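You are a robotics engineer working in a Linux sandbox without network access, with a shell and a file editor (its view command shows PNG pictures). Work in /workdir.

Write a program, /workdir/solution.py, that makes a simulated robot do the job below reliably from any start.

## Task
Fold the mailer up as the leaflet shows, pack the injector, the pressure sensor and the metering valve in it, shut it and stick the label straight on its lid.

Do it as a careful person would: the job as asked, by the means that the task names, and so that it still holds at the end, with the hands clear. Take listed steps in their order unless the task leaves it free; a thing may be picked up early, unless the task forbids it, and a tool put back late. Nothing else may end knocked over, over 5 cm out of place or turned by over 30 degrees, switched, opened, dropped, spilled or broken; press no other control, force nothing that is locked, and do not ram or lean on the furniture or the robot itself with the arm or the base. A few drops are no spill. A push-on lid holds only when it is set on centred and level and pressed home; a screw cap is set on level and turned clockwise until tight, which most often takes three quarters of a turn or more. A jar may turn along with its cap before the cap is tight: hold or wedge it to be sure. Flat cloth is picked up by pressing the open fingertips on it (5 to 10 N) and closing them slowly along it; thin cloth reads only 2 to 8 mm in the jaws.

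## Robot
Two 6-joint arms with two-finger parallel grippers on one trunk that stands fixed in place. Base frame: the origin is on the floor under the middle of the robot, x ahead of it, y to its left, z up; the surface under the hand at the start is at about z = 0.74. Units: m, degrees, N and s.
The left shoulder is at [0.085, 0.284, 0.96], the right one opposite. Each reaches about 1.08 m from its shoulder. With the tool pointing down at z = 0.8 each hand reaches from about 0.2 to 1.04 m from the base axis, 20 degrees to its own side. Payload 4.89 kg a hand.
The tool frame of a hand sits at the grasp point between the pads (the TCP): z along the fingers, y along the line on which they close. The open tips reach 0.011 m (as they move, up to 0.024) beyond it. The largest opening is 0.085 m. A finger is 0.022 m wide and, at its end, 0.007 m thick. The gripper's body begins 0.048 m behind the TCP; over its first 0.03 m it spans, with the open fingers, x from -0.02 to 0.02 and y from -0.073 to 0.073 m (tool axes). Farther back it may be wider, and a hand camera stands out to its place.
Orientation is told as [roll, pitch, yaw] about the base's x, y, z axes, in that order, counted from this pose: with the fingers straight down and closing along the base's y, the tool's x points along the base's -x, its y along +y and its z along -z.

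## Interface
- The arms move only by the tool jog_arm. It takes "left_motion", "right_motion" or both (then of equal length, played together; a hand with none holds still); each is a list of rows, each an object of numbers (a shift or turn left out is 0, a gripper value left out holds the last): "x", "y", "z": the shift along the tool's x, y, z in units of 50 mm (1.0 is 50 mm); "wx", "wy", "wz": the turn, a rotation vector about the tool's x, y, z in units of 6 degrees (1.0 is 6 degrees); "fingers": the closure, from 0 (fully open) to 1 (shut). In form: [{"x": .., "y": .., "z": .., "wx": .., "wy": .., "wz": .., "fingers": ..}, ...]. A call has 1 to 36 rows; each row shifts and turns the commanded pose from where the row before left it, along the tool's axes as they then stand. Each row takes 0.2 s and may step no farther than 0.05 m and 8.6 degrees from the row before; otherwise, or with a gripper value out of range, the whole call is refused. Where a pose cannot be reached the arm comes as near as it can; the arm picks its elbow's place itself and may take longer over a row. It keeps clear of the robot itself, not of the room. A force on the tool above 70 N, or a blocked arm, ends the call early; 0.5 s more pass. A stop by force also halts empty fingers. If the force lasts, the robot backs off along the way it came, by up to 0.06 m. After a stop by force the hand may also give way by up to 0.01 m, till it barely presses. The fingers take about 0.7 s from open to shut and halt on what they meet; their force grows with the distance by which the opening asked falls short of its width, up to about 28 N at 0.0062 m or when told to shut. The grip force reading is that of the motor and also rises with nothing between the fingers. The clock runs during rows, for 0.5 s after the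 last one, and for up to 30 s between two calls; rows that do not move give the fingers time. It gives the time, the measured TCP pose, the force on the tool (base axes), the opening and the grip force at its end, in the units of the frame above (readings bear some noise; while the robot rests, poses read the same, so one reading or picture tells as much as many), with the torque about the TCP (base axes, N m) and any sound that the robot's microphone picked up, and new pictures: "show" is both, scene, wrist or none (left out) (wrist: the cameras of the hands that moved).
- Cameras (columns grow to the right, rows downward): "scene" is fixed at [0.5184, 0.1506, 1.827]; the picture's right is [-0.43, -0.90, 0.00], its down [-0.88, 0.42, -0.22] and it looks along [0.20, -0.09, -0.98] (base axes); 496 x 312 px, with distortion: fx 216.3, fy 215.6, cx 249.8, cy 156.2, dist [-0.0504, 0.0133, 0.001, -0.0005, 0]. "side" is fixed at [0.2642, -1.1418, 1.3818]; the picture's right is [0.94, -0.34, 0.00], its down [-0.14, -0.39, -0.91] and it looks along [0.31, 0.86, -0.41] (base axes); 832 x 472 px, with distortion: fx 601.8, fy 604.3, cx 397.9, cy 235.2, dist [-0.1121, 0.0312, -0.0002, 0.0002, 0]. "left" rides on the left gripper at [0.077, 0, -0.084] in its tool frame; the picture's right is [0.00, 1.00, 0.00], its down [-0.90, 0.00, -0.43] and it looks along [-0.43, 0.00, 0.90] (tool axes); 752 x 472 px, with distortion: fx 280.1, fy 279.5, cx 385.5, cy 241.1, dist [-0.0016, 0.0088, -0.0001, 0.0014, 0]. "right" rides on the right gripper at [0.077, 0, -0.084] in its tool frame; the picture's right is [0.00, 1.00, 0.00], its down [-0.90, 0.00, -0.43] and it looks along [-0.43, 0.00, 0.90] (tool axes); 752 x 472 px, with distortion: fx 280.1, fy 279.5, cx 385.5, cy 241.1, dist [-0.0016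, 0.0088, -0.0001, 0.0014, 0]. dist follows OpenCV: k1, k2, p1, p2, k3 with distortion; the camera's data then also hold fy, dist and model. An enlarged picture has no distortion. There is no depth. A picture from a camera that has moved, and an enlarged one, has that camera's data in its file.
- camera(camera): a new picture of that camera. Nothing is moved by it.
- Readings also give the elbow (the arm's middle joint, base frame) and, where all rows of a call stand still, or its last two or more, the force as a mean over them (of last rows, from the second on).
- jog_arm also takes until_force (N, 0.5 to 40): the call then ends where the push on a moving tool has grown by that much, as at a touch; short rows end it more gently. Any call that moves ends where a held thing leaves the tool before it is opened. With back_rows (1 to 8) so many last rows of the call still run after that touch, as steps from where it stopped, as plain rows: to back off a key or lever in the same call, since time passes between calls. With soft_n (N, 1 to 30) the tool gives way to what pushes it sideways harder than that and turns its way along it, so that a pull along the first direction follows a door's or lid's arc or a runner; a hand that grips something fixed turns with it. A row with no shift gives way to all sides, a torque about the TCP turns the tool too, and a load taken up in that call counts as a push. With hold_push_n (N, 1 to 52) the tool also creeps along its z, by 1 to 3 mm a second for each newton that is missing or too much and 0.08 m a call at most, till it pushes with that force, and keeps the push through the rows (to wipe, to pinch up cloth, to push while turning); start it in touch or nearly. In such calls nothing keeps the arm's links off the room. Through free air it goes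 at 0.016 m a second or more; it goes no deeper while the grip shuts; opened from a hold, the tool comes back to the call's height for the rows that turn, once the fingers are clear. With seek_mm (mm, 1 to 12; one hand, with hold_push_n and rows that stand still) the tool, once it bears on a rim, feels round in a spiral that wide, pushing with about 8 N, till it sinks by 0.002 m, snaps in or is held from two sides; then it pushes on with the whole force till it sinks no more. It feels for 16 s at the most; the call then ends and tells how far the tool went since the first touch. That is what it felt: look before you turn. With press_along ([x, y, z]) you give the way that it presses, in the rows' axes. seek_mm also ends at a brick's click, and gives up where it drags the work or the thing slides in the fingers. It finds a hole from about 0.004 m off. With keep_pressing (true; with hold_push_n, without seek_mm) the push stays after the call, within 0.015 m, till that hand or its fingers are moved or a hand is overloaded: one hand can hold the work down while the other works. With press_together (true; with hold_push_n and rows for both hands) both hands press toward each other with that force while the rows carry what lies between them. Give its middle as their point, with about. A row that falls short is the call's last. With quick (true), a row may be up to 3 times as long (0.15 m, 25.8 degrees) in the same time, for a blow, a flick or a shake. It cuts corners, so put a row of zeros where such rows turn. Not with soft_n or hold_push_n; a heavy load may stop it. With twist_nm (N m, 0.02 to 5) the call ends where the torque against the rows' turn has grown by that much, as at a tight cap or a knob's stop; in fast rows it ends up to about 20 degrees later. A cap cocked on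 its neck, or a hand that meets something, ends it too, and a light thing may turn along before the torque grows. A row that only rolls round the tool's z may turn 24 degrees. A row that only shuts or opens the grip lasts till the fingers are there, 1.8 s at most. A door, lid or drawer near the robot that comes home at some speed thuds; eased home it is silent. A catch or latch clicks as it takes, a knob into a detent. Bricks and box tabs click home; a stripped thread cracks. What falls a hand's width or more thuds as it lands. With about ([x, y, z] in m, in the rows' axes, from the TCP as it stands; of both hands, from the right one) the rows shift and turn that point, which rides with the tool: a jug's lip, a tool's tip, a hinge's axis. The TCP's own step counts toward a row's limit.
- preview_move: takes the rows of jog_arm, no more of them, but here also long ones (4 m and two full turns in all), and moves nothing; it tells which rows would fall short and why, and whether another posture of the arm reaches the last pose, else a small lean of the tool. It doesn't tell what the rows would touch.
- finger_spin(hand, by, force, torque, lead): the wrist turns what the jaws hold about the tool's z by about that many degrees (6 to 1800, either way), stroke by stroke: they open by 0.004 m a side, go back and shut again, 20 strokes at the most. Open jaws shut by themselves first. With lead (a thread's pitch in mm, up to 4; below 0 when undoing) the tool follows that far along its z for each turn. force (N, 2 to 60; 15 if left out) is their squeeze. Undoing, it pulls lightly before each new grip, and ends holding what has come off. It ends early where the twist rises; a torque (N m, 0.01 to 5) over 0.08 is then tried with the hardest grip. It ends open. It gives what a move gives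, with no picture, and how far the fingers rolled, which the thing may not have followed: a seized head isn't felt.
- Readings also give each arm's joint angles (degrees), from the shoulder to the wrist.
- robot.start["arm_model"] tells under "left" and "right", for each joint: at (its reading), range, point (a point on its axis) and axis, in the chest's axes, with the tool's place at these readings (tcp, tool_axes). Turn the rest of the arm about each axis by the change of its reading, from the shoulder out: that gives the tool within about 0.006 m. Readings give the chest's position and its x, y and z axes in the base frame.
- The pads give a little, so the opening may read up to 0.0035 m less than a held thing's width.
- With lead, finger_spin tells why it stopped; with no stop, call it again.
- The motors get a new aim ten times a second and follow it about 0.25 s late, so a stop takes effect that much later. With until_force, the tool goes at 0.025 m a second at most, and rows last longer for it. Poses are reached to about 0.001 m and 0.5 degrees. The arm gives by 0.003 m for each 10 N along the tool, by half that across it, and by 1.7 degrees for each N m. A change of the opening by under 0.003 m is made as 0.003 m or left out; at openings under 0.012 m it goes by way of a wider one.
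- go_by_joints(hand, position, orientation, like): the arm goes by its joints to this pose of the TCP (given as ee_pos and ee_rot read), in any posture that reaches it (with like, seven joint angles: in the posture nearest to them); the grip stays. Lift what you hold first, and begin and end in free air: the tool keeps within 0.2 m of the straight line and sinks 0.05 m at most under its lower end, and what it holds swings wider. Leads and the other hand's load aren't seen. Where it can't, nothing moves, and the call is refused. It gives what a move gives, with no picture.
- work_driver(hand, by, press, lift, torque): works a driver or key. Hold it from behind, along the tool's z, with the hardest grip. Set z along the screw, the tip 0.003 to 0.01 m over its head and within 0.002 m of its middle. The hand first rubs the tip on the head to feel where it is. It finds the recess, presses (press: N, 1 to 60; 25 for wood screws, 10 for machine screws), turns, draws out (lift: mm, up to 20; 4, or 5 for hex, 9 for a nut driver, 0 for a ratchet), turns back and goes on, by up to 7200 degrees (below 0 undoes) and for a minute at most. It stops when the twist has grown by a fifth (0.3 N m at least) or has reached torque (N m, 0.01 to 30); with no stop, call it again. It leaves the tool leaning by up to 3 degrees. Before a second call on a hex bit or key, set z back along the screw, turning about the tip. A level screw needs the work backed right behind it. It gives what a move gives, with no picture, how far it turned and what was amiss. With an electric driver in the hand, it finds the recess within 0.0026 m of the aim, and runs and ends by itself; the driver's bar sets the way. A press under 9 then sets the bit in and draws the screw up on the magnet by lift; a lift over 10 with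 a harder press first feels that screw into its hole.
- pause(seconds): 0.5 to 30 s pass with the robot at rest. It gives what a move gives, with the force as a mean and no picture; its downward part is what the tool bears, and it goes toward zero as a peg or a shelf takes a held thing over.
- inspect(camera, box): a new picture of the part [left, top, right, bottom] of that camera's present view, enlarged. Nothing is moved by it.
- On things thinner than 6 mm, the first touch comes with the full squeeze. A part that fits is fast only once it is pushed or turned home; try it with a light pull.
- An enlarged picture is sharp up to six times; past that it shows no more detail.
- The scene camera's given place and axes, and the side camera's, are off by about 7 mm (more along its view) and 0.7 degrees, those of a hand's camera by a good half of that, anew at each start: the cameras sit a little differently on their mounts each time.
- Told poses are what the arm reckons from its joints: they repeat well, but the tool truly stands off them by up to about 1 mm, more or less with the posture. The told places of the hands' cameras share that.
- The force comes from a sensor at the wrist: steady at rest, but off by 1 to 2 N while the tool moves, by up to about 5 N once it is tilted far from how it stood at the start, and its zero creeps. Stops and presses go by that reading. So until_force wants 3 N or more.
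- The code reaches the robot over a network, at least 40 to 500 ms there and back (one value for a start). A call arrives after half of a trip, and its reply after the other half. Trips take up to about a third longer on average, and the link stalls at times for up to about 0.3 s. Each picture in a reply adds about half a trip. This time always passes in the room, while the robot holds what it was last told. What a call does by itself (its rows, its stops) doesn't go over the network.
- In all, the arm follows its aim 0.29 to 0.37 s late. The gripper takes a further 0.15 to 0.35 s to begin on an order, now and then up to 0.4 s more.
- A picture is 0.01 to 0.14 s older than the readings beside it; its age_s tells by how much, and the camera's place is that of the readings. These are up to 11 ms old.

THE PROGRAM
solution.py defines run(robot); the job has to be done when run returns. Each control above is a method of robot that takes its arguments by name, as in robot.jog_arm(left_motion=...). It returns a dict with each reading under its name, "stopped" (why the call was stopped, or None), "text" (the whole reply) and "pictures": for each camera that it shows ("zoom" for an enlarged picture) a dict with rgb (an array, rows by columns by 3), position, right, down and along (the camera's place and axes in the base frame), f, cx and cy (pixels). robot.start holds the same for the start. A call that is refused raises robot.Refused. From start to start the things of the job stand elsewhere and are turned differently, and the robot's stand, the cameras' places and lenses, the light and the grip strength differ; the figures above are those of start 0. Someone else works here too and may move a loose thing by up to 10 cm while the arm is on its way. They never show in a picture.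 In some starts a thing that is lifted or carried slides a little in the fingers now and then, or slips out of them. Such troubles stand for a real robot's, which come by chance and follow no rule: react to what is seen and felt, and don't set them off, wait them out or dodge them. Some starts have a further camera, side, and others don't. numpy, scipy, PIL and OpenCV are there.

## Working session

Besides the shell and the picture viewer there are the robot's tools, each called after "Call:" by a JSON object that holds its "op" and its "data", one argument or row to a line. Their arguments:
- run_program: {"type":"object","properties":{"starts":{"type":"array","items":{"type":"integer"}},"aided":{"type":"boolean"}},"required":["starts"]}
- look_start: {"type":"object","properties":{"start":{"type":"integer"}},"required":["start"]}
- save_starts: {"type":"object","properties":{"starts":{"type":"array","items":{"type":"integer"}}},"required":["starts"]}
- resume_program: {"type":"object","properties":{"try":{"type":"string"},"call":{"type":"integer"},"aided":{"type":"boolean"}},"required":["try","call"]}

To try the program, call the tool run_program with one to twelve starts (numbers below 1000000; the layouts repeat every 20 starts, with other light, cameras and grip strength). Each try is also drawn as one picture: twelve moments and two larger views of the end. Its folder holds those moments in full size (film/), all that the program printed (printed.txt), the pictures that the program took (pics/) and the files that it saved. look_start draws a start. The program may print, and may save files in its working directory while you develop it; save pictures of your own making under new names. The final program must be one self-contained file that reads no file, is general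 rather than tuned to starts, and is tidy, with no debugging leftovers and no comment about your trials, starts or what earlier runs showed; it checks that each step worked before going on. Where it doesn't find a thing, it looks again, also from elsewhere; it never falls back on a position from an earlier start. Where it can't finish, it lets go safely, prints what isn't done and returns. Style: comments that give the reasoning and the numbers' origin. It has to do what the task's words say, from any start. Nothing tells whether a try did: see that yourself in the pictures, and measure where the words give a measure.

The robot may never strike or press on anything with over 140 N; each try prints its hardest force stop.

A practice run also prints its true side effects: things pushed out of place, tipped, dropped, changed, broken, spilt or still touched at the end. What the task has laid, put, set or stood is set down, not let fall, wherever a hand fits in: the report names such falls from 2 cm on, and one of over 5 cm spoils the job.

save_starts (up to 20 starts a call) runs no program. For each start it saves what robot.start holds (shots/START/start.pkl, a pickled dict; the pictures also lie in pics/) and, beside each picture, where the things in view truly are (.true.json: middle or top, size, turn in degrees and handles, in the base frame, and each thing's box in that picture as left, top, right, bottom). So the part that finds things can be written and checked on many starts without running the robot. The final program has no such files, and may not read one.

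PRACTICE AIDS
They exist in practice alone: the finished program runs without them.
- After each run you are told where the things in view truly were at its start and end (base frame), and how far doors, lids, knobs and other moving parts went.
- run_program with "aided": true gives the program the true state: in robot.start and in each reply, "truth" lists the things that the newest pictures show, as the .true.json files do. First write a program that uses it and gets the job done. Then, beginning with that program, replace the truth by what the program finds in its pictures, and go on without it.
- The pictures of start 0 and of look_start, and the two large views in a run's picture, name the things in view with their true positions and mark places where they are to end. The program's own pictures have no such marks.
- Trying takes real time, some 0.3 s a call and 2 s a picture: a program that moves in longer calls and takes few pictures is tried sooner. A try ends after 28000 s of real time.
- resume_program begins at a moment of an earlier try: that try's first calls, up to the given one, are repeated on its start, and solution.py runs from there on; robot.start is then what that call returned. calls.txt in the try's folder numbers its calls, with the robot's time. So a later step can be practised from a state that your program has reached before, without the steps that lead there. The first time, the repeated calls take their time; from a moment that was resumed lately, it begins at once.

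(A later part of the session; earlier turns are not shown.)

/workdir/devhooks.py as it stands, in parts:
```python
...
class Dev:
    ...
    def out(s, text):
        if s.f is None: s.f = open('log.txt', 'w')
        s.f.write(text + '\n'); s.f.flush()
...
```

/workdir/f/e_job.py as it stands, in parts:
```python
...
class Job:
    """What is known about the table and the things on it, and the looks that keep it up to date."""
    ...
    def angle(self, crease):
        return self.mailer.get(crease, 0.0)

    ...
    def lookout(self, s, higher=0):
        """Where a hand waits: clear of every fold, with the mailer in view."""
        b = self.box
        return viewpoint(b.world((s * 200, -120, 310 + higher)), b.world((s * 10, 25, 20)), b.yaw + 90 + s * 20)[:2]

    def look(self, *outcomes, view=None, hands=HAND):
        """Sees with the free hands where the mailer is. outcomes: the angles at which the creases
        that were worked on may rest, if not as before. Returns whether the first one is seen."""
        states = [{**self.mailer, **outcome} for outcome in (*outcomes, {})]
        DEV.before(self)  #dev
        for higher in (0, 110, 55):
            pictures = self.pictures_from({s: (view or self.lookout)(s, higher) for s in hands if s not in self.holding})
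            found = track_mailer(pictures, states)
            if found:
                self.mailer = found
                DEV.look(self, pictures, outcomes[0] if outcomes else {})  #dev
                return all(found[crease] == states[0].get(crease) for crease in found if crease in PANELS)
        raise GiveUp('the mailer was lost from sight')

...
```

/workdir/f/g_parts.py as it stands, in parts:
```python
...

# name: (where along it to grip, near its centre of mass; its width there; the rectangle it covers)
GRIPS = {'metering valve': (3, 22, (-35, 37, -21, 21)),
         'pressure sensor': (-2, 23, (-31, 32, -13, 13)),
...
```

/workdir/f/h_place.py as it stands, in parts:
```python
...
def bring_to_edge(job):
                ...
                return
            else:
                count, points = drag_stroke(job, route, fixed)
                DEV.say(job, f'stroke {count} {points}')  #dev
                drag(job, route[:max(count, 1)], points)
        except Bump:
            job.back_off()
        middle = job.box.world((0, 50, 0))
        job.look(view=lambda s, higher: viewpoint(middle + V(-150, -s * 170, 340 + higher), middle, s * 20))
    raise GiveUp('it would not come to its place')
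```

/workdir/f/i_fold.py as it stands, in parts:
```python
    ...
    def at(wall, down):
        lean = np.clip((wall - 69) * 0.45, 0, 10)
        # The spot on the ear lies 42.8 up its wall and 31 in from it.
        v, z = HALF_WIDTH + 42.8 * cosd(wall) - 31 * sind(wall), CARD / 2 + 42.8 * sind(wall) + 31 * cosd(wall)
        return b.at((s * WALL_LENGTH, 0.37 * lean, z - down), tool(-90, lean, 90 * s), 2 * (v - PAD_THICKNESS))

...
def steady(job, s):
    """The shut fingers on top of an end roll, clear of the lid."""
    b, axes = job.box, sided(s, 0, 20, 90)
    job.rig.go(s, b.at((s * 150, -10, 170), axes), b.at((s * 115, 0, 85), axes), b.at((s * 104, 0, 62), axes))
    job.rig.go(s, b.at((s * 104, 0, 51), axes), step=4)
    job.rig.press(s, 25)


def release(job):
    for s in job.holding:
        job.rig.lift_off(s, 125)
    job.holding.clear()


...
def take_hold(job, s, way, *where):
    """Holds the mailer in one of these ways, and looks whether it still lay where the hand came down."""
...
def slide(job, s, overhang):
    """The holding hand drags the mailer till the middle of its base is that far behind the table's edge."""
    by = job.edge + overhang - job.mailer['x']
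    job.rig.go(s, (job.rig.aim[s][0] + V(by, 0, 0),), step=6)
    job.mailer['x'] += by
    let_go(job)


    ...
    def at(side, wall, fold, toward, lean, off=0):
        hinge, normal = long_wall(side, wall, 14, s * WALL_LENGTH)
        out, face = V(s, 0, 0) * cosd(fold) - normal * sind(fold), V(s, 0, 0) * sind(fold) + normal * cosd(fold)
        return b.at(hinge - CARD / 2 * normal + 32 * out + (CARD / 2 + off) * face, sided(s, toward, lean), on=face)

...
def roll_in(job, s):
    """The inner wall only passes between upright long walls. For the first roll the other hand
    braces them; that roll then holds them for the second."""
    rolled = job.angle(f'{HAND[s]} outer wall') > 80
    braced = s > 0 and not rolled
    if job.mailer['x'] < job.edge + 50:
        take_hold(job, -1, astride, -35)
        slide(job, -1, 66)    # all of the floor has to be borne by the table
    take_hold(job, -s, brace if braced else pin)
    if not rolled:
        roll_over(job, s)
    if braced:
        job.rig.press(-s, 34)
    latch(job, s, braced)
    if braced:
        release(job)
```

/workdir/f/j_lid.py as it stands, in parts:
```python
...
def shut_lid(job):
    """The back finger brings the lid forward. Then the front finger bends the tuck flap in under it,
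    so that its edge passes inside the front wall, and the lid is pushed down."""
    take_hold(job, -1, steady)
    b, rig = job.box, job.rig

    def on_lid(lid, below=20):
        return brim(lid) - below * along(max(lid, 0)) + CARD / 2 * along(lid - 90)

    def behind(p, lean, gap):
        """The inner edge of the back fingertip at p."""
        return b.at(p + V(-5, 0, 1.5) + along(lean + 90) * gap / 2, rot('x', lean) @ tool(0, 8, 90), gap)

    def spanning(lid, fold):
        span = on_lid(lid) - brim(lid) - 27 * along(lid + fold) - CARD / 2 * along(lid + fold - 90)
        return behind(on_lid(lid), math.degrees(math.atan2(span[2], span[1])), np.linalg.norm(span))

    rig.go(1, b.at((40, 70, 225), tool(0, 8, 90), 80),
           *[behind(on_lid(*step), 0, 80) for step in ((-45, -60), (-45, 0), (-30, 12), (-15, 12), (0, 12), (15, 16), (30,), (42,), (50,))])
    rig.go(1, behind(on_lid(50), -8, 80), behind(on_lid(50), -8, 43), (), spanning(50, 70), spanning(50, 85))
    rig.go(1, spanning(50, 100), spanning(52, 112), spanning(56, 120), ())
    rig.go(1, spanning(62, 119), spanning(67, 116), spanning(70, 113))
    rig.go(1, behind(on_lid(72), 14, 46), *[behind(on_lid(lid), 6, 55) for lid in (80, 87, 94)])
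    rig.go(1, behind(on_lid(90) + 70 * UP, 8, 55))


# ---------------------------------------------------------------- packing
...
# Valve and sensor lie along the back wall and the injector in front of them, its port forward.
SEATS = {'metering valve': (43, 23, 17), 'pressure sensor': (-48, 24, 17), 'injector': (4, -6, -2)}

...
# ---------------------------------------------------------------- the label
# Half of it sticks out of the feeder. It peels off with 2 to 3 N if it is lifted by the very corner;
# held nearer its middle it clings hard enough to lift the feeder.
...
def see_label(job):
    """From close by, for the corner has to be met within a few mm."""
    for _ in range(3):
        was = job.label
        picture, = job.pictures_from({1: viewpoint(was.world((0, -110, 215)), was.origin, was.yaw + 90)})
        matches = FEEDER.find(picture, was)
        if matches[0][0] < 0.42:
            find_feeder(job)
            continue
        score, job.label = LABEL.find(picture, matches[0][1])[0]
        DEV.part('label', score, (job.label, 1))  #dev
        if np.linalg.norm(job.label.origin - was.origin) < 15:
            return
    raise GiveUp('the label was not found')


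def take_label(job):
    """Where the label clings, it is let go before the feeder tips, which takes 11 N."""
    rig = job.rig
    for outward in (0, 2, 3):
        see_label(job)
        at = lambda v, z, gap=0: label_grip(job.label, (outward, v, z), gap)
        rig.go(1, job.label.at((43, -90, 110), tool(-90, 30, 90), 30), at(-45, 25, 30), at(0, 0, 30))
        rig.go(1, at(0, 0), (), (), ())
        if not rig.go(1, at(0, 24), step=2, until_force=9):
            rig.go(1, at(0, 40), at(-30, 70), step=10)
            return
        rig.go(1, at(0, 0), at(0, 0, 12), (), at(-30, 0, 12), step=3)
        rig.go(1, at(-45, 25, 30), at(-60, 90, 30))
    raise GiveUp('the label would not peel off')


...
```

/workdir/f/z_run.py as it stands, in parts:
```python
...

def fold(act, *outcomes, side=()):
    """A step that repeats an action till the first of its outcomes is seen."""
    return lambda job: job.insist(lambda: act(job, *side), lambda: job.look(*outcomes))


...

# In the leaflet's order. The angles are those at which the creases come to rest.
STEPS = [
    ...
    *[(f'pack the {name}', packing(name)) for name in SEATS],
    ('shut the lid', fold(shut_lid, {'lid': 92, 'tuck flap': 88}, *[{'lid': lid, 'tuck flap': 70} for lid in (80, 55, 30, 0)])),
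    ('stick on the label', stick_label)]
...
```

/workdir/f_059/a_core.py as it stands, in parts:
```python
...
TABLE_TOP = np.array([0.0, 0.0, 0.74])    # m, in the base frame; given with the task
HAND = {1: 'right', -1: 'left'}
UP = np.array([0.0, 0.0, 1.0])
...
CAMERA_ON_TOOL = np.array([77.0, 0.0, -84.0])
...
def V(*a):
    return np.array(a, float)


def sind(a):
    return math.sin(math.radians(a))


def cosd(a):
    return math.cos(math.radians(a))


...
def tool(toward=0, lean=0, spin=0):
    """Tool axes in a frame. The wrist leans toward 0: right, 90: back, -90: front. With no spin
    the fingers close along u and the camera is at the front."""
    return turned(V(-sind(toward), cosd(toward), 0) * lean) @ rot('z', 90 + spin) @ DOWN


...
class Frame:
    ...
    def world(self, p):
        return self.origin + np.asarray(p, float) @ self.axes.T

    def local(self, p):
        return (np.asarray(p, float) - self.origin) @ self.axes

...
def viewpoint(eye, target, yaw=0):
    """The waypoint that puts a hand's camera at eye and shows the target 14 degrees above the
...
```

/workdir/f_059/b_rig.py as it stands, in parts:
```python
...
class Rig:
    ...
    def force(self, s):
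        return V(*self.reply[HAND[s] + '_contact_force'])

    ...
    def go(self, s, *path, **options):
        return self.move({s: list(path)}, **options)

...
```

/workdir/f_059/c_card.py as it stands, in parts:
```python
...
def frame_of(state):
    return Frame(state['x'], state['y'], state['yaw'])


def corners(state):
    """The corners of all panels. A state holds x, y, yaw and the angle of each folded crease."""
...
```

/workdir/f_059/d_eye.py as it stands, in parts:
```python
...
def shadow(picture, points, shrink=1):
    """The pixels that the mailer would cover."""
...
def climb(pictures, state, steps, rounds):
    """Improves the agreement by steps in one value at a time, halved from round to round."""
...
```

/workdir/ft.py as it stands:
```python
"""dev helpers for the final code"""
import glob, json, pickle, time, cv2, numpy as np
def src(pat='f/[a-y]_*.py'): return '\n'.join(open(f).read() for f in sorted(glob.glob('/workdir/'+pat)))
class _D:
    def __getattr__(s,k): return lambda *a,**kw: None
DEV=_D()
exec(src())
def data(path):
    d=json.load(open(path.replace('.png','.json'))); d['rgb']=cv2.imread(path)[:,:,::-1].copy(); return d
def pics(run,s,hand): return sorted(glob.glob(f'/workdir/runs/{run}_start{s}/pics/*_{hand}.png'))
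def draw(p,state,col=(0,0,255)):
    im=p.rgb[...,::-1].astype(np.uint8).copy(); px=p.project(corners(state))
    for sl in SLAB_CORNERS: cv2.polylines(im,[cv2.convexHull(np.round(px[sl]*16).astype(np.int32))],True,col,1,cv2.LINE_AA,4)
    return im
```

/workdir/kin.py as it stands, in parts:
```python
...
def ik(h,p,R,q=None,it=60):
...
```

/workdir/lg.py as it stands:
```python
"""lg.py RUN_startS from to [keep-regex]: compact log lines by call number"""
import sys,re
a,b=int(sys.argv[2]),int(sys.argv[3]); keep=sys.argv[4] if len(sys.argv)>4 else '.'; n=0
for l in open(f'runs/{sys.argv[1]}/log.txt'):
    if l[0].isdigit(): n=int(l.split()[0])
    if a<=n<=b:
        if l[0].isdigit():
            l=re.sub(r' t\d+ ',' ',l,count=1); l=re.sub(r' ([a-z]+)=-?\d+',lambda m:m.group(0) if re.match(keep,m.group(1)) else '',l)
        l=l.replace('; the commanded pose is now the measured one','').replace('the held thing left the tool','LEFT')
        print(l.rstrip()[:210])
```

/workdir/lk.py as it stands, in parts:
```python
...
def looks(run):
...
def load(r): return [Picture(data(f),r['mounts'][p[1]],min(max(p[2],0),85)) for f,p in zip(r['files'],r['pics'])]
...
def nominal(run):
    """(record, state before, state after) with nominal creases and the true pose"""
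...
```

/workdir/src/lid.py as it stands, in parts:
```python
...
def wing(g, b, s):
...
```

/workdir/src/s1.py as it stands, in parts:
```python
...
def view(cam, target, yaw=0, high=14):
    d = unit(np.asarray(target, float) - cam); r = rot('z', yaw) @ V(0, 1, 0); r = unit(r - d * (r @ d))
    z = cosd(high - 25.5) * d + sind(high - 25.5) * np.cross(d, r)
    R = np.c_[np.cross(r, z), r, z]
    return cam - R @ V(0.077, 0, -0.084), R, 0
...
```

```bash
cd /workdir && python3 lg.py 060_start18 219 250 'xx' | grep -v PART | cut -c1-190; grep -E 'take_label\+8' runs/060_start16/log.txt | head -1 | sed 's/.*\[.stopped/stopped/' | cut -c1-400; for r in 060_start{8,11,12,13,15,17,19} 059_start{0,1}; do grep -E 'shut_lid\+2[123]' runs/$r/log.txt | sed -E 's/ (l[fbiow][a-vx-z]|r[fbiow][a-vx-z]|[lr][io]w|[bf]w)=-?[0-9]+//g; s/ l\[[^ ]*//; s/\(.*//; s/^[0-9]+ shut_lid\+.. t[0-9]+//' | tr '\n' '|'; echo; done
```

```text
219 release+2 L[-1,0,0]e19g0 r[1,-2,0]e2g24 (657 -57 -89 t0)
220 release+2 L[0,-1,0]e1g0 r[1,-2,0]e2g24 (657 -57 -89 t0)
# try
221 look+6 L[-1,0,1]e1g0 R[1,-2,0]e1g24 (657 -57 -89 t0)
LOOK [222, 223] n160 (655.6 -58.1 -88.9) err x-1.4 y-1.1 yaw+0.1
224 pick_up+9 L[-1,0,0]e3g0 r[0,-2,0]e1g24 (657 -57 -89 t0)
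225 pick_up+11 L[0,-1,1]e2g60 r[0,-2,0]e1g24 (657 -57 -89 t0)
227 pick_up+23 L[0,0,1]e2g44 r[0,-2,0]e1g24 (657 -57 -89 t0)
228 pick_up+24 L[0,-1,1]e2g44 r[0,-2,0]e1g24 (657 -57 -89 t0)
229 pick_up+25 L[0,-1,1]e2g22 r[0,-2,0]e1g24 (657 -57 -89 t0)
230 carry+2 L[0,0,-2]e2g22 r[0,-1,0]e1g24 grip 25.1 (657 -57 -89 t0)
231 carry+2 L[0,0,0]e55g0 r[0,-1,0]e1g24 grip 19.9 (657 -57 -89 t0) ['stopped in row 17 (left hand): LEFT']
# SLIP or miss metering valve
232 find_again+3 L[-1,0,1]e0g44 r[0,-2,-1]e0g24 (657 -57 -89 t0)
233 find_parts+5 L[-1,0,1]e0g85 r[1,-2,0]e0g24 (657 -57 -89 t0)
# try
235 look+6 L[0,0,2]e1g85 R[0,-1,0]e0g24 (657 -57 -89 t0)
LOOK [236, 237] n176 (655.6 -58.1 -89.0) err x-1.4 y-1.1 yaw+0.0
238 pick_up+9 L[-1,0,1]e1g85 r[0,-2,0]e0g24 (657 -57 -89 t0)
239 pick_up+11 L[0,0,1]e1g60 r[0,-2,0]e0g24 (657 -57 -89 t0)
241 pick_up+23 L[0,0,1]e1g44 r[0,-2,0]e0g24 (657 -57 -89 t0)
242 pick_up+24 L[0,-1,1]e1g44 r[0,-2,0]e0g24 (657 -57 -89 t0)
243 pick_up+25 L[-1,-1,1]e1g42 r[0,-2,0]e0g24 (657 -57 -89 t0)
# SLIP or miss metering valve
244 find_again+3 L[-1,0,0]e1g44 r[0,-2,0]e0g24 (657 -57 -89 t0)
245 find_parts+5 L[0,0,0]e2g85 r[0,-2,0]e0g24 (657 -57 -89 t0)
# try
247 look+6 L[0,0,1]e1g85 R[0,-1,0]e0g24 (657 -57 -89 t0)
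LOOK [248, 249] n164 (655.6 -58.1 -88.9) err x-1.4 y-1.1 yaw+0.1
250 pick_up+9 L[-1,-1,0]e1g85 r[0,-1,-1]e0g24 (657 -57 -89 t0)
stopped in row 5 (right hand): the force on the tool changed by as much as was asked; the commanded pose now l']
 R[-5,1,4]e2g30 llw=92 rlw=92 tf=110 | R[-2,0,6]e2g55 llw=90 tf=88 | R[-1,-1,1]e1g55 llw=90 tf=88 |
 R[-1,3,1]e1g31 llw=90 rlw=90 tf=112 | R[0,1,3]e1g56 llw=90 tf=88 | R[0,0,-1]e1g55 llw=90 tf=88 |
 R[-1,0,1]e2g30 llw=89 rlw=93 tf=110 | R[1,0,3]e1g56 llw=89 tf=88 | R[0,-1,0]e1g55 llw=89 tf=88 |
 R[-2,0,-2]e2g29 llw=89 rlw=92 tf=111 | R[0,2,3]e2g56 llw=89 tf=88 | R[0,0,-2]e1g55 llw=89 tf=88 |
 R[-1,-2,3]e0g30 llw=92 rlw=93 tf=111 | R[1,-1,7]e2g55 llw=93 tf=88 | R[0,-1,-1]e3g55 llw=93 tf=88 |
 R[-2,0,1]e3g28 llw=93 rlw=91 tf=112 | R[1,-1,3]e2g56 llw=92 tf=88 | R[0,0,-2]e1g55 llw=92 tf=88 |
 R[0,-3,5]e2g31 llw=90 rlw=92 tf=110 | R[2,0,4]e2g55 llw=90 tf=88 | R[1,0,0]e1g55 llw=90 tf=88 |
 R[-2,-1,4]e0g31 llw=92 rlw=96 tf=112 | R[-1,1,7]e2g55 llw=93 tf=88 | R[0,1,0]e3g55 llw=93 tf=88 |
 R[-2,0,3]e2g30 llw=91 rlw=92 tf=111 | R[1,0,4]e2g56 llw=91 tf=88 | R[1,0,-1]e1g56 llw=91 tf=88 |
```

```bash
cd /workdir && grep -B3 -A3 BUMP runs/060_start18/log.txt | cut -c1-330; for s in 8 11 12 13 15 16 17 18 19; do echo $s $(awk '/^=== step/{st=$3} /^# try/{c[st]++} END{for(k in c) if(c[k]>1) printf "step%s x%d ",k,c[k]}' runs/060_start$s/log.txt) slips $(grep -c SLIP runs/060_start$s/log.txt) minfit $(grep -oE 'LOOK [^n]*n[0-9]+' runs/060_start$s/log.txt | sed 's/.*n//' | sort -n | sed -n 2p) maxerr $(grep -oE ' [xy][+-][0-9.]+' runs/060_start$s/log.txt | sed 's/.*[+-]//' | sort -n | tail -1) edge $(grep '# edge' runs/060_start$s/log.txt | cut -d' ' -f3,4); done
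```

```text
=== step 8 roll in the right end wall call 120 t=223
# try
121 slide+3 t224 L[-2,0,2]e41g86 r[-1,-1,0]e2g0 bw=56 fw=57 lbe=88 lfe=89 low=50 rbe=88 (623 -52 -88 t0) ['stopped in row 3 (left hand): the force on the tool passed its limit at 70 N (the readings are from after the ']
# BUMP stopped in row 3 (left hand): the force on the tool passed its limit at 70 N (the readings are from after the stop); the commanded pose is now the measured one
122 back_off+5 t227 l[-2,-1,3]e0g86 R[0,-2,0]e0g0 bw=56 fw=57 lbe=88 lfe=89 low=50 rbe=88 (623 -53 -88 t0) 
123 back_off+5 t228 l[-2,-1,2]e0g86 R[0,-2,-1]e1g0 bw=56 fw=57 lbe=88 lfe=89 low=50 rbe=88 (623 -53 -88 t0) 
124 back_off+5 t230 L[0,-1,-1]e2g85 r[0,-2,0]e0g0 bw=56 fw=57 lbe=88 lfe=89 low=50 rbe=88 (623 -53 -88 t0) 
8 slips 0 minfit 121 maxerr 2.0 edge 480 499.8
11 slips 2 minfit 113 maxerr 3.1 edge 525 549.9
12 slips 0 minfit 85 maxerr 3.1 edge 478 499.3
13 step14 x2 slips 1 minfit 121 maxerr 2.3 edge 532 550.1
15 slips 0 minfit 124 maxerr 2.4 edge 528 549.7
16 slips 0 minfit 117 maxerr 2.4 edge 572 599.8
17 slips 0 minfit 121 maxerr 2.0 edge 530 550.1
18 step8 x2 step13 x5 slips 5 minfit 91 maxerr 3.1 edge 570 598.7
19 slips 0 minfit 125 maxerr 1.8 edge 525 549.9
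```

```bash
cd /workdir && for r in 060_start{8,11,12,13,15,16,17,18,19} 059_start{3,6}; do echo -n "$r: "; grep -B40 -E ' slide\+' runs/$r/log.txt | grep -E '^[0-9]+ (raise_end_wall\+(19|2.)|slide|astride\+5)' | tail -2 | sed -E 's/ [a-z]+=-?[0-9]+//g; s/ [rR]\[[^ ]*//; s/ t[0-9]+ / /; s/stopped in //; s/: the force.*//' | tr '\n' '|'; echo; done; python3 lg.py 060_start18 108 121 'xx' | cut -c1-110
```

```text
060_start8: 106 astride+5 L[-7,8,41]e6g86 (519 -51 -89 t0) |113 slide+3 L[-14,0,34]e4g88 (561 -54 -88 t0) |
060_start11: 164 astride+5 L[-6,6,41]e6g86 (570 -53 -89 t0) |171 slide+3 L[-14,1,32]e4g88 (610 -56 -88 t0) |
060_start12: 151 astride+5 L[-7,4,39]e7g86 (518 107 -88 t0) |158 slide+3 L[-14,0,34]e6g88 (562 105 -88 t0) |
060_start13: 122 astride+5 L[-9,6,39]e6g86 (570 -52 -89 t0) |129 slide+3 L[-15,0,36]e5g88 (611 -55 -89 t0) |
060_start15: 125 astride+5 L[-8,6,39]e6g86 (568 -51 -89 t0) |132 slide+3 L[-14,0,33]e5g88 (613 -54 -89 t0) |
060_start16: 125 astride+5 L[-8,6,40]e6g86 (619 -51 -90 t0) |132 slide+3 L[-14,1,34]e4g88 (661 -54 -90 t0) |
060_start17: 106 astride+5 L[-8,6,40]e6g86 (569 -51 -90 t0) |113 slide+3 L[-13,2,34]e5g88 (611 -55 -90 t0) |
060_start18: 131 astride+5 L[-9,6,39]e6g86 (623 -53 -88 t0) |134 slide+3 L[-14,-1,34]e5g88 (662 -55 -88 t0) |
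060_start19: 133 astride+5 L[-8,6,39]e5g86 (569 -54 -88 t0) |140 slide+3 L[-14,0,34]e4g88 (611 -57 -88 t0) |
059_start3: 150 astride+5 L[-7,7,39]e6g86 (518 -41 -91 t0) |153 slide+3 L[-16,2,42]e5g88 (563 -44 -90 t0) |
059_start6: 122 astride+5 L[-8,6,39]e6g86 (622 -50 -89 t0) |125 slide+3 L[-16,0,40]e6g88 (662 -54 -88 t0) |
108 release+2 l[0,-1,1]e2g0 R[0,0,-1]e1g85 (620 -52 -89 t0)
109 look+6 L[0,0,2]e1g0 R[0,-2,-1]e1g85 (620 -52 -89 t0)
LOOK [110, 111] n140 (619.7 -52.3 -88.9) err x-0.3 y-0.3 yaw+0.1
112 astride+3 L[0,-1,0]e1g85 r[1,-2,-1]e1g85 (620 -52 -89 t0)
113 astride+4 L[-2,2,14]e6g86 r[0,-2,-1]e1g85 (620 -52 -89 t0)
114 astride+5 L[-8,6,39]e6g86 r[0,-2,-1]e1g85 (620 -52 -89 t0)
115 look+6 l[-8,6,40]e6g86 R[0,-2,-1]e1g85 (620 -52 -89 t0)
LOOK [116] n167 (620.2 -52.0 -89.0) err x+0.2 y+0.0 yaw+0.0
117 raise_end_wall+15 l[-7,3,40]e6g86 R[0,-2,0]e1g0 (621 -52 -88 t0)
118 raise_end_wall+18 l[-7,3,40]e6g86 R[0,-2,0]e0g0 (621 -52 -88 t0)
119 look+6 l[-6,3,39]e6g86 R[0,-2,0]e0g0 (621 -52 -88 t0)
LOOK [120] n123 (621.3 -52.3 -88.7) err x+0.3 y-0.3 yaw-0.7
=== step 8 roll in the right end wall call 120 t=223
# try
121 slide+3 L[-2,0,2]e41g86 r[-1,-1,0]e2g0 (623 -52 -88 t0) ['stopped in row 3 (left hand): the force on the t
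# BUMP stopped in row 3 (left hand): the force on the tool passed its limit at 70 N (the readings are from aft
```

```bash
cd /workdir && python3 - <<'E'
def sub(path, old, new):
    s=open(path).read(); assert s.count(old)==1,(path,old,s.count(old)); open(path,'w').write(s.replace(old,new))
i='f/i_fold.py'; j='f/j_lid.py'
sub(i,'''    """The holding hand drags the mailer till the middle of its base is that far behind the table's edge."""
    by = job.edge + overhang - job.mailer['x']
    job.rig.go(s, (job.rig.aim[s][0] + V(by, 0, 0),), step=6)
''','''    """The holding hand eases its push to half and drags the mailer till the middle of its base is
    that far behind the table's edge."""
    by, start = job.edge + overhang - job.mailer['x'], job.rig.aim[s][0] + 5 * UP
    job.rig.go(s, (start,), (), (start + V(by, 0, 0),), step=6)
''')
sub(i,'''    if job.mailer['x'] < job.edge + 50:
        take_hold(job, -1, astride, -35)
        slide(job, -1, 66)    # all of the floor has to be borne by the table
''','''    for _ in range(3):
        if job.mailer['x'] < job.edge + 52:    # all of the floor has to be borne by the table
            take_hold(job, -1, astride, -35)
            slide(job, -1, 68)
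''')
sub(i,'''    """The shut fingers on top of an end roll, clear of the lid."""''','''    """The shut fingers on the outer edge of an end roll, clear of the lid's wing."""''')
sub(i,"b.at((s * 104, 0, 62), axes))","b.at((s * 109, 0, 62), axes))")
sub(i,"b.at((s * 104, 0, 51), axes)","b.at((s * 109, 0, 50), axes)")
sub(j,'''    rig.go(1, b.at((40, 70, 225), tool(0, 8, 90), 80),
           *[behind(on_lid(*step), 0, 80) for step in ((-45, -60), (-45, 0), (-30, 12), (-15, 12), (0, 12), (15, 16), (30,), (42,), (50,))])
''','''    first = min(job.angle('lid'), 57) - 15
    sweep = [(first, -60), (first, 0)] + [(lid, np.interp(lid, (0, 30), (12, 20))) for lid in (-30, -15, 0, 15, 30, 42, 50) if lid > first]
    rig.go(1, b.at((40, 70, 225), tool(0, 8, 90), 80), *[behind(on_lid(*step), 0, 80) for step in sweep])
''')
sub(j,'''    rig.go(1, behind(on_lid(90) + 70 * UP, 8, 55))
''','''    rig.go(1, behind(on_lid(90) + 70 * UP, 8, 55))
    release(job)
''')
sub('f/z_run.py',"*[{'lid': lid, 'tuck flap': 70} for lid in (80, 55, 30, 0)])),","*[{'lid': lid, 'tuck flap': tuck} for lid, tuck in AJAR])),")
sub('f/z_run.py',"# In the leaflet's order.","AJAR = [(72, 102), (80, 70), (55, 70), (30, 70), (0, 70)]    # lid and tuck flap: caught on the way in, or outside\n\n# In the leaflet's order.")
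sub('f/g_parts.py',"'metering valve': (3, 22,","'metering valve': (7, 22,")
sub('f/g_parts.py',"near its centre of mass;","near its centre of mass and clear of flanges;")
sub(j,"(43, 23, 17)","(39, 23, 17)")
sub(j,"It peels off with 2 to 3 N if it is lifted by the very corner;","It peels off with about 10 N if it is lifted by the very corner;")
sub(j,'''    """Where the label clings, it is let go before the feeder tips, which takes 11 N."""
''','''    """Where the label still pulls after a short lift, it is let go and gripped farther out."""
''')
sub(j,'''        rig.go(1, at(0, 0), (), (), ())
        if not rig.go(1, at(0, 24), step=2, until_force=9):
''','''        free = rig.force(1)[2]
        rig.go(1, at(0, 0), (), (), ())
        rig.go(1, at(0, 16), (), (), (), step=2)
        if free - rig.force(1)[2] < 7:
''')
E
cat > t15.py <<'E'
from lk import *
ST={'x':8,'y':8,'yaw':3}; AJ=[(72,102),(80,98),(80,70),(55,70),(30,70),(0,70)]
for run in [f'060_start{s}' for s in (8,11,12,13,15,16,17,19)]+['059_start0','059_start1','059_start2']:
    L,_=looks(run); k=[i for i,r in enumerate(L) if (r['folded'] or {}).get('lid',0)>80][0]
    for r in L[k+1:k+2]+(L[k:k+1] if '16' in run else []):
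        P=load(r); st=nominal(run)[-1][2]; st={**st,**{c:r['est'][c] for c in ST}}
        s0=climb(P,{**st,'lid':92,'tuck flap':88},ST,3)[1]
        print(run,len(P),round(r['truth'].get('lid',0)),[round(s0-climb(P,{**st,'lid':l,'tuck flap':t},ST,3)[1]) for l,t in AJ])
E
python3 t15.py
```

```text
060_start8 2 0 [5, 1, 21, 24, 58, 158]
060_start11 2 0 [6, 1, 15, 24, 52, 145]
060_start12 2 0 [5, 1, 18, 23, 56, 153]
060_start13 2 0 [6, 1, 18, 25, 57, 158]
060_start15 2 0 [6, 2, 21, 24, 60, 157]
060_start16 2 34 [-4, 0, 17, -11, 3, 150]
060_start16 1 70 [0, -2, 15, 13, 36, 147]
060_start17 2 0 [6, 1, 21, 24, 55, 157]
060_start19 2 0 [6, 1, 19, 24, 60, 154]
059_start0 2 0 [6, 1, 21, 25, 57, 157]
059_start1 2 0 [6, 2, 21, 24, 58, 156]
059_start2 2 0 [6, 1, 20, 24, 57, 157]
```

```bash
cd /workdir && cat > t16.py <<'E'
from lk import *
import kin
st=nominal('059_start0')[-1][2]; L,byn=looks('059_start0'); p=load(L[-1])[0]; p.mount=np.zeros(6)
cam=np.column_stack([V(0,1,0),V(-cosd(25.5),0,-sind(25.5)),V(-sind(25.5),0,cosd(25.5))])
for eye,yaw in (((200,-120,310),20),((230,130,230),-60),((230,130,230),-90),((200,170,250),-90),((240,100,190),-70),((150,190,260),-100),((250,60,170),-80),((200,170,250),90),((200,170,250),60),((200,170,250),0)):
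    out=f'{eye} {yaw} '
    for X,Y in ((560,-55),(660,-55),(560,105)):
        st.update(x=X,y=Y,yaw=-90); b=frame_of(st)
        for s in (1,-1):
            tcp,axes,_=viewpoint(b.world((s*eye[0],*eye[1:])),b.world((0,0,50)),b.yaw+90+s*yaw)
            h=HAND[s]; q=kin.ik(h,np.array((.6,-s*.25,1.0)),kin.DOWN)[0]; q,e=kin.ik(h,tcp/1000+TABLE_TOP,axes,q,200); out+=f' e{e*1000:.0f}'
    p.told_eye=tcp+axes@CAMERA_ON_TOOL; p.told_axes=axes@cam
    A=shadow(p,corners({**st,'lid':92,'tuck flap':88})); px=(np.linalg.norm(p.eye()-b.origin)/p.focal[0]/10)**2
    out+=f' tcp {b.local(tcp).round()} lean {np.degrees(np.arccos(-axes[2,2])):.0f} vis {(A*p.clear).sum()/A.sum():.2f} '+str([round(((shadow(p,corners({**st,'lid':l,'tuck flap':t}))!=A)*p.clear).sum()*px) for l,t in [(82,96),(72,102),(80,70),(55,70),(30,70)]])
    print(out)
E
python3 t16.py
```

```text
(200, -120, 310) 20  e0 e0 e0 e0 e0 e0 tcp [-128.  -41.  271.] lean 32 vis 1.00 [0, 5, 24, 23, 54]
(230, 130, 230) -60  e0 e0 e0 e0 e0 e0 tcp [-188.  107.  126.] lean 67 vis 0.96 [12, 36, 19, 77, 142]
(230, 130, 230) -90  e0 e0 e0 e0 e0 e0 tcp [-196.   90.  129.] lean 67 vis 0.93 [12, 36, 18, 75, 140]
(200, 170, 250) -90  e0 e0 e0 e0 e0 e0 tcp [-182.  120.  149.] lean 63 vis 0.95 [13, 40, 20, 82, 162]
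(240, 100, 190) -70  e0 e0 e0 e0 e0 e0 tcp [-187.   76.   92.] lean 73 vis 0.93 [13, 36, 19, 71, 124]
(150, 190, 260) -100  e0 e0 e0 e0 e0 e0 tcp [-155.  123.  168.] lean 57 vis 0.95 [14, 42, 21, 87, 180]
(250, 60, 170) -80  e0 e0 e0 e0 e0 e0 tcp [-188.   44.   76.] lean 76 vis 0.89 [10, 29, 16, 56, 91]
(200, 170, 250) 90  e0 e0 e0 e66 e0 e0 tcp [-99. 120. 232.] lean 43 vis 1.00 [14, 37, 19, 72, 124]
(200, 170, 250) 60  e0 e0 e753 e779 e0 e0 tcp [-94. 147. 214.] lean 48 vis 1.00 [14, 39, 20, 77, 138]
(200, 170, 250) 0  e0 e0 e666 e690 e0 e0 tcp [-141.  164.  153.] lean 62 vis 1.00 [15, 42, 21, 86, 164]
```

```bash
cd /workdir && python3 - <<'E'
s=open('t16.py').read()
a=s.index("for eye,yaw in"); b=s.index("    out=f")
s=s[:a]+"for eye,yaw,tv in (((90,170,260),90,110),((90,170,260),60,110),((120,180,250),75,100),((60,190,260),90,120),((60,190,260),45,120),((100,200,260),80,110)):\n"+s[b:]
s=s.replace("b.world((0,0,50))","b.world((0,tv,50))").replace("for s in (1,-1):","for s in (-1,):").replace("(560,105))","(560,155),(665,100))").replace("out+=f' e{e*1000:.0f}'","out+=f' e{e*1000:.0f}/{q[5]:.0f}'")
open('t16.py','w').write(s)
E
python3 t16.py
```

```text
(90, 170, 260) 90  e0/-74 e180/-76 e0/-89 e0/-86 tcp [  1. 145. 196.] lean 18 vis 1.00 [22, 65, 31, 142, 294]
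(90, 170, 260) 60  e0/-47 e898/-46 e0/-62 e125/-59 tcp [ -3. 174. 186.] lean 24 vis 1.00 [20, 59, 28, 127, 267]
(120, 180, 250) 75  e0/-69 e887/-70 e0/-84 e0/-81 tcp [-21. 162. 196.] lean 28 vis 1.00 [24, 67, 34, 133, 268]
(60, 190, 260) 90  e0/-71 e903/-70 e0/-85 e89/-83 tcp [ 22. 160. 187.] lean 18 vis 1.00 [26, 71, 36, 151, 334]
(60, 190, 260) 45  e850/-26 e867/-29 e0/-42 e842/-36 tcp [  7. 202. 169.] lean 27 vis 1.00 [18, 49, 25, 103, 213]
(100, 200, 260) 80  e0/-71 e886/-70 e0/-85 e273/-82 tcp [ -7. 174. 199.] lean 26 vis 1.00 [24, 66, 34, 134, 272]
```

```bash
cd /workdir && python3 - <<'E'
def sub(path, old, new):
    s=open(path).read(); assert s.count(old)==1,(path,old,s.count(old)); open(path,'w').write(s.replace(old,new))
e='f/e_job.py'; j='f/j_lid.py'; z='f/z_run.py'
sub(e,"view=None, hands=HAND","view=lookout, hands=HAND")
sub(e,"(view or self.lookout)(s, higher)","view(self, s, higher)")
sub('f/h_place.py',"view=lambda s, higher:","view=lambda _, s, higher:")
sub(j,"on_lid(90) + 70 * UP","on_lid(90) + 95 * UP")
sub(j,'''    release(job)
''','''    release(job)


def past_the_hinge(job, s, higher):
    """A lid that is ajar hardly shows from the front, so the nearer hand looks from behind."""
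    b = job.box
    if s != (1 if b.origin[1] < 0 else -1):
        return job.lookout(s, higher)
    return viewpoint(b.world((s * 100, 150, 260 + higher / 2)), b.world((0, 105, 50)), b.yaw + 90 + s * 90)
''')
sub(z,"def fold(act, *outcomes, side=()):","def fold(act, *outcomes, side=(), view=Job.lookout):")
sub(z,"lambda: job.look(*outcomes))","lambda: job.look(*outcomes, view=view))")
sub(z,"for lid, tuck in AJAR])),","for lid, tuck in AJAR],\n                          view=past_the_hinge)),")
sub(z,"(72, 102), (80, 70)","(75, 100), (80, 70)")
E
python3 build.py && for p in "500 -50" "600 -50" "600 0" "500 100" "600 100"; do python3 dry.py $p >/dev/null; echo "-- $p"; python3 clear.py ${p% *} 20 | cut -c1-120; done
```

```text
1710 lines
-- 500 -50
-- 600 -50
-- 600 0
-- 500 100
-- 600 100
```

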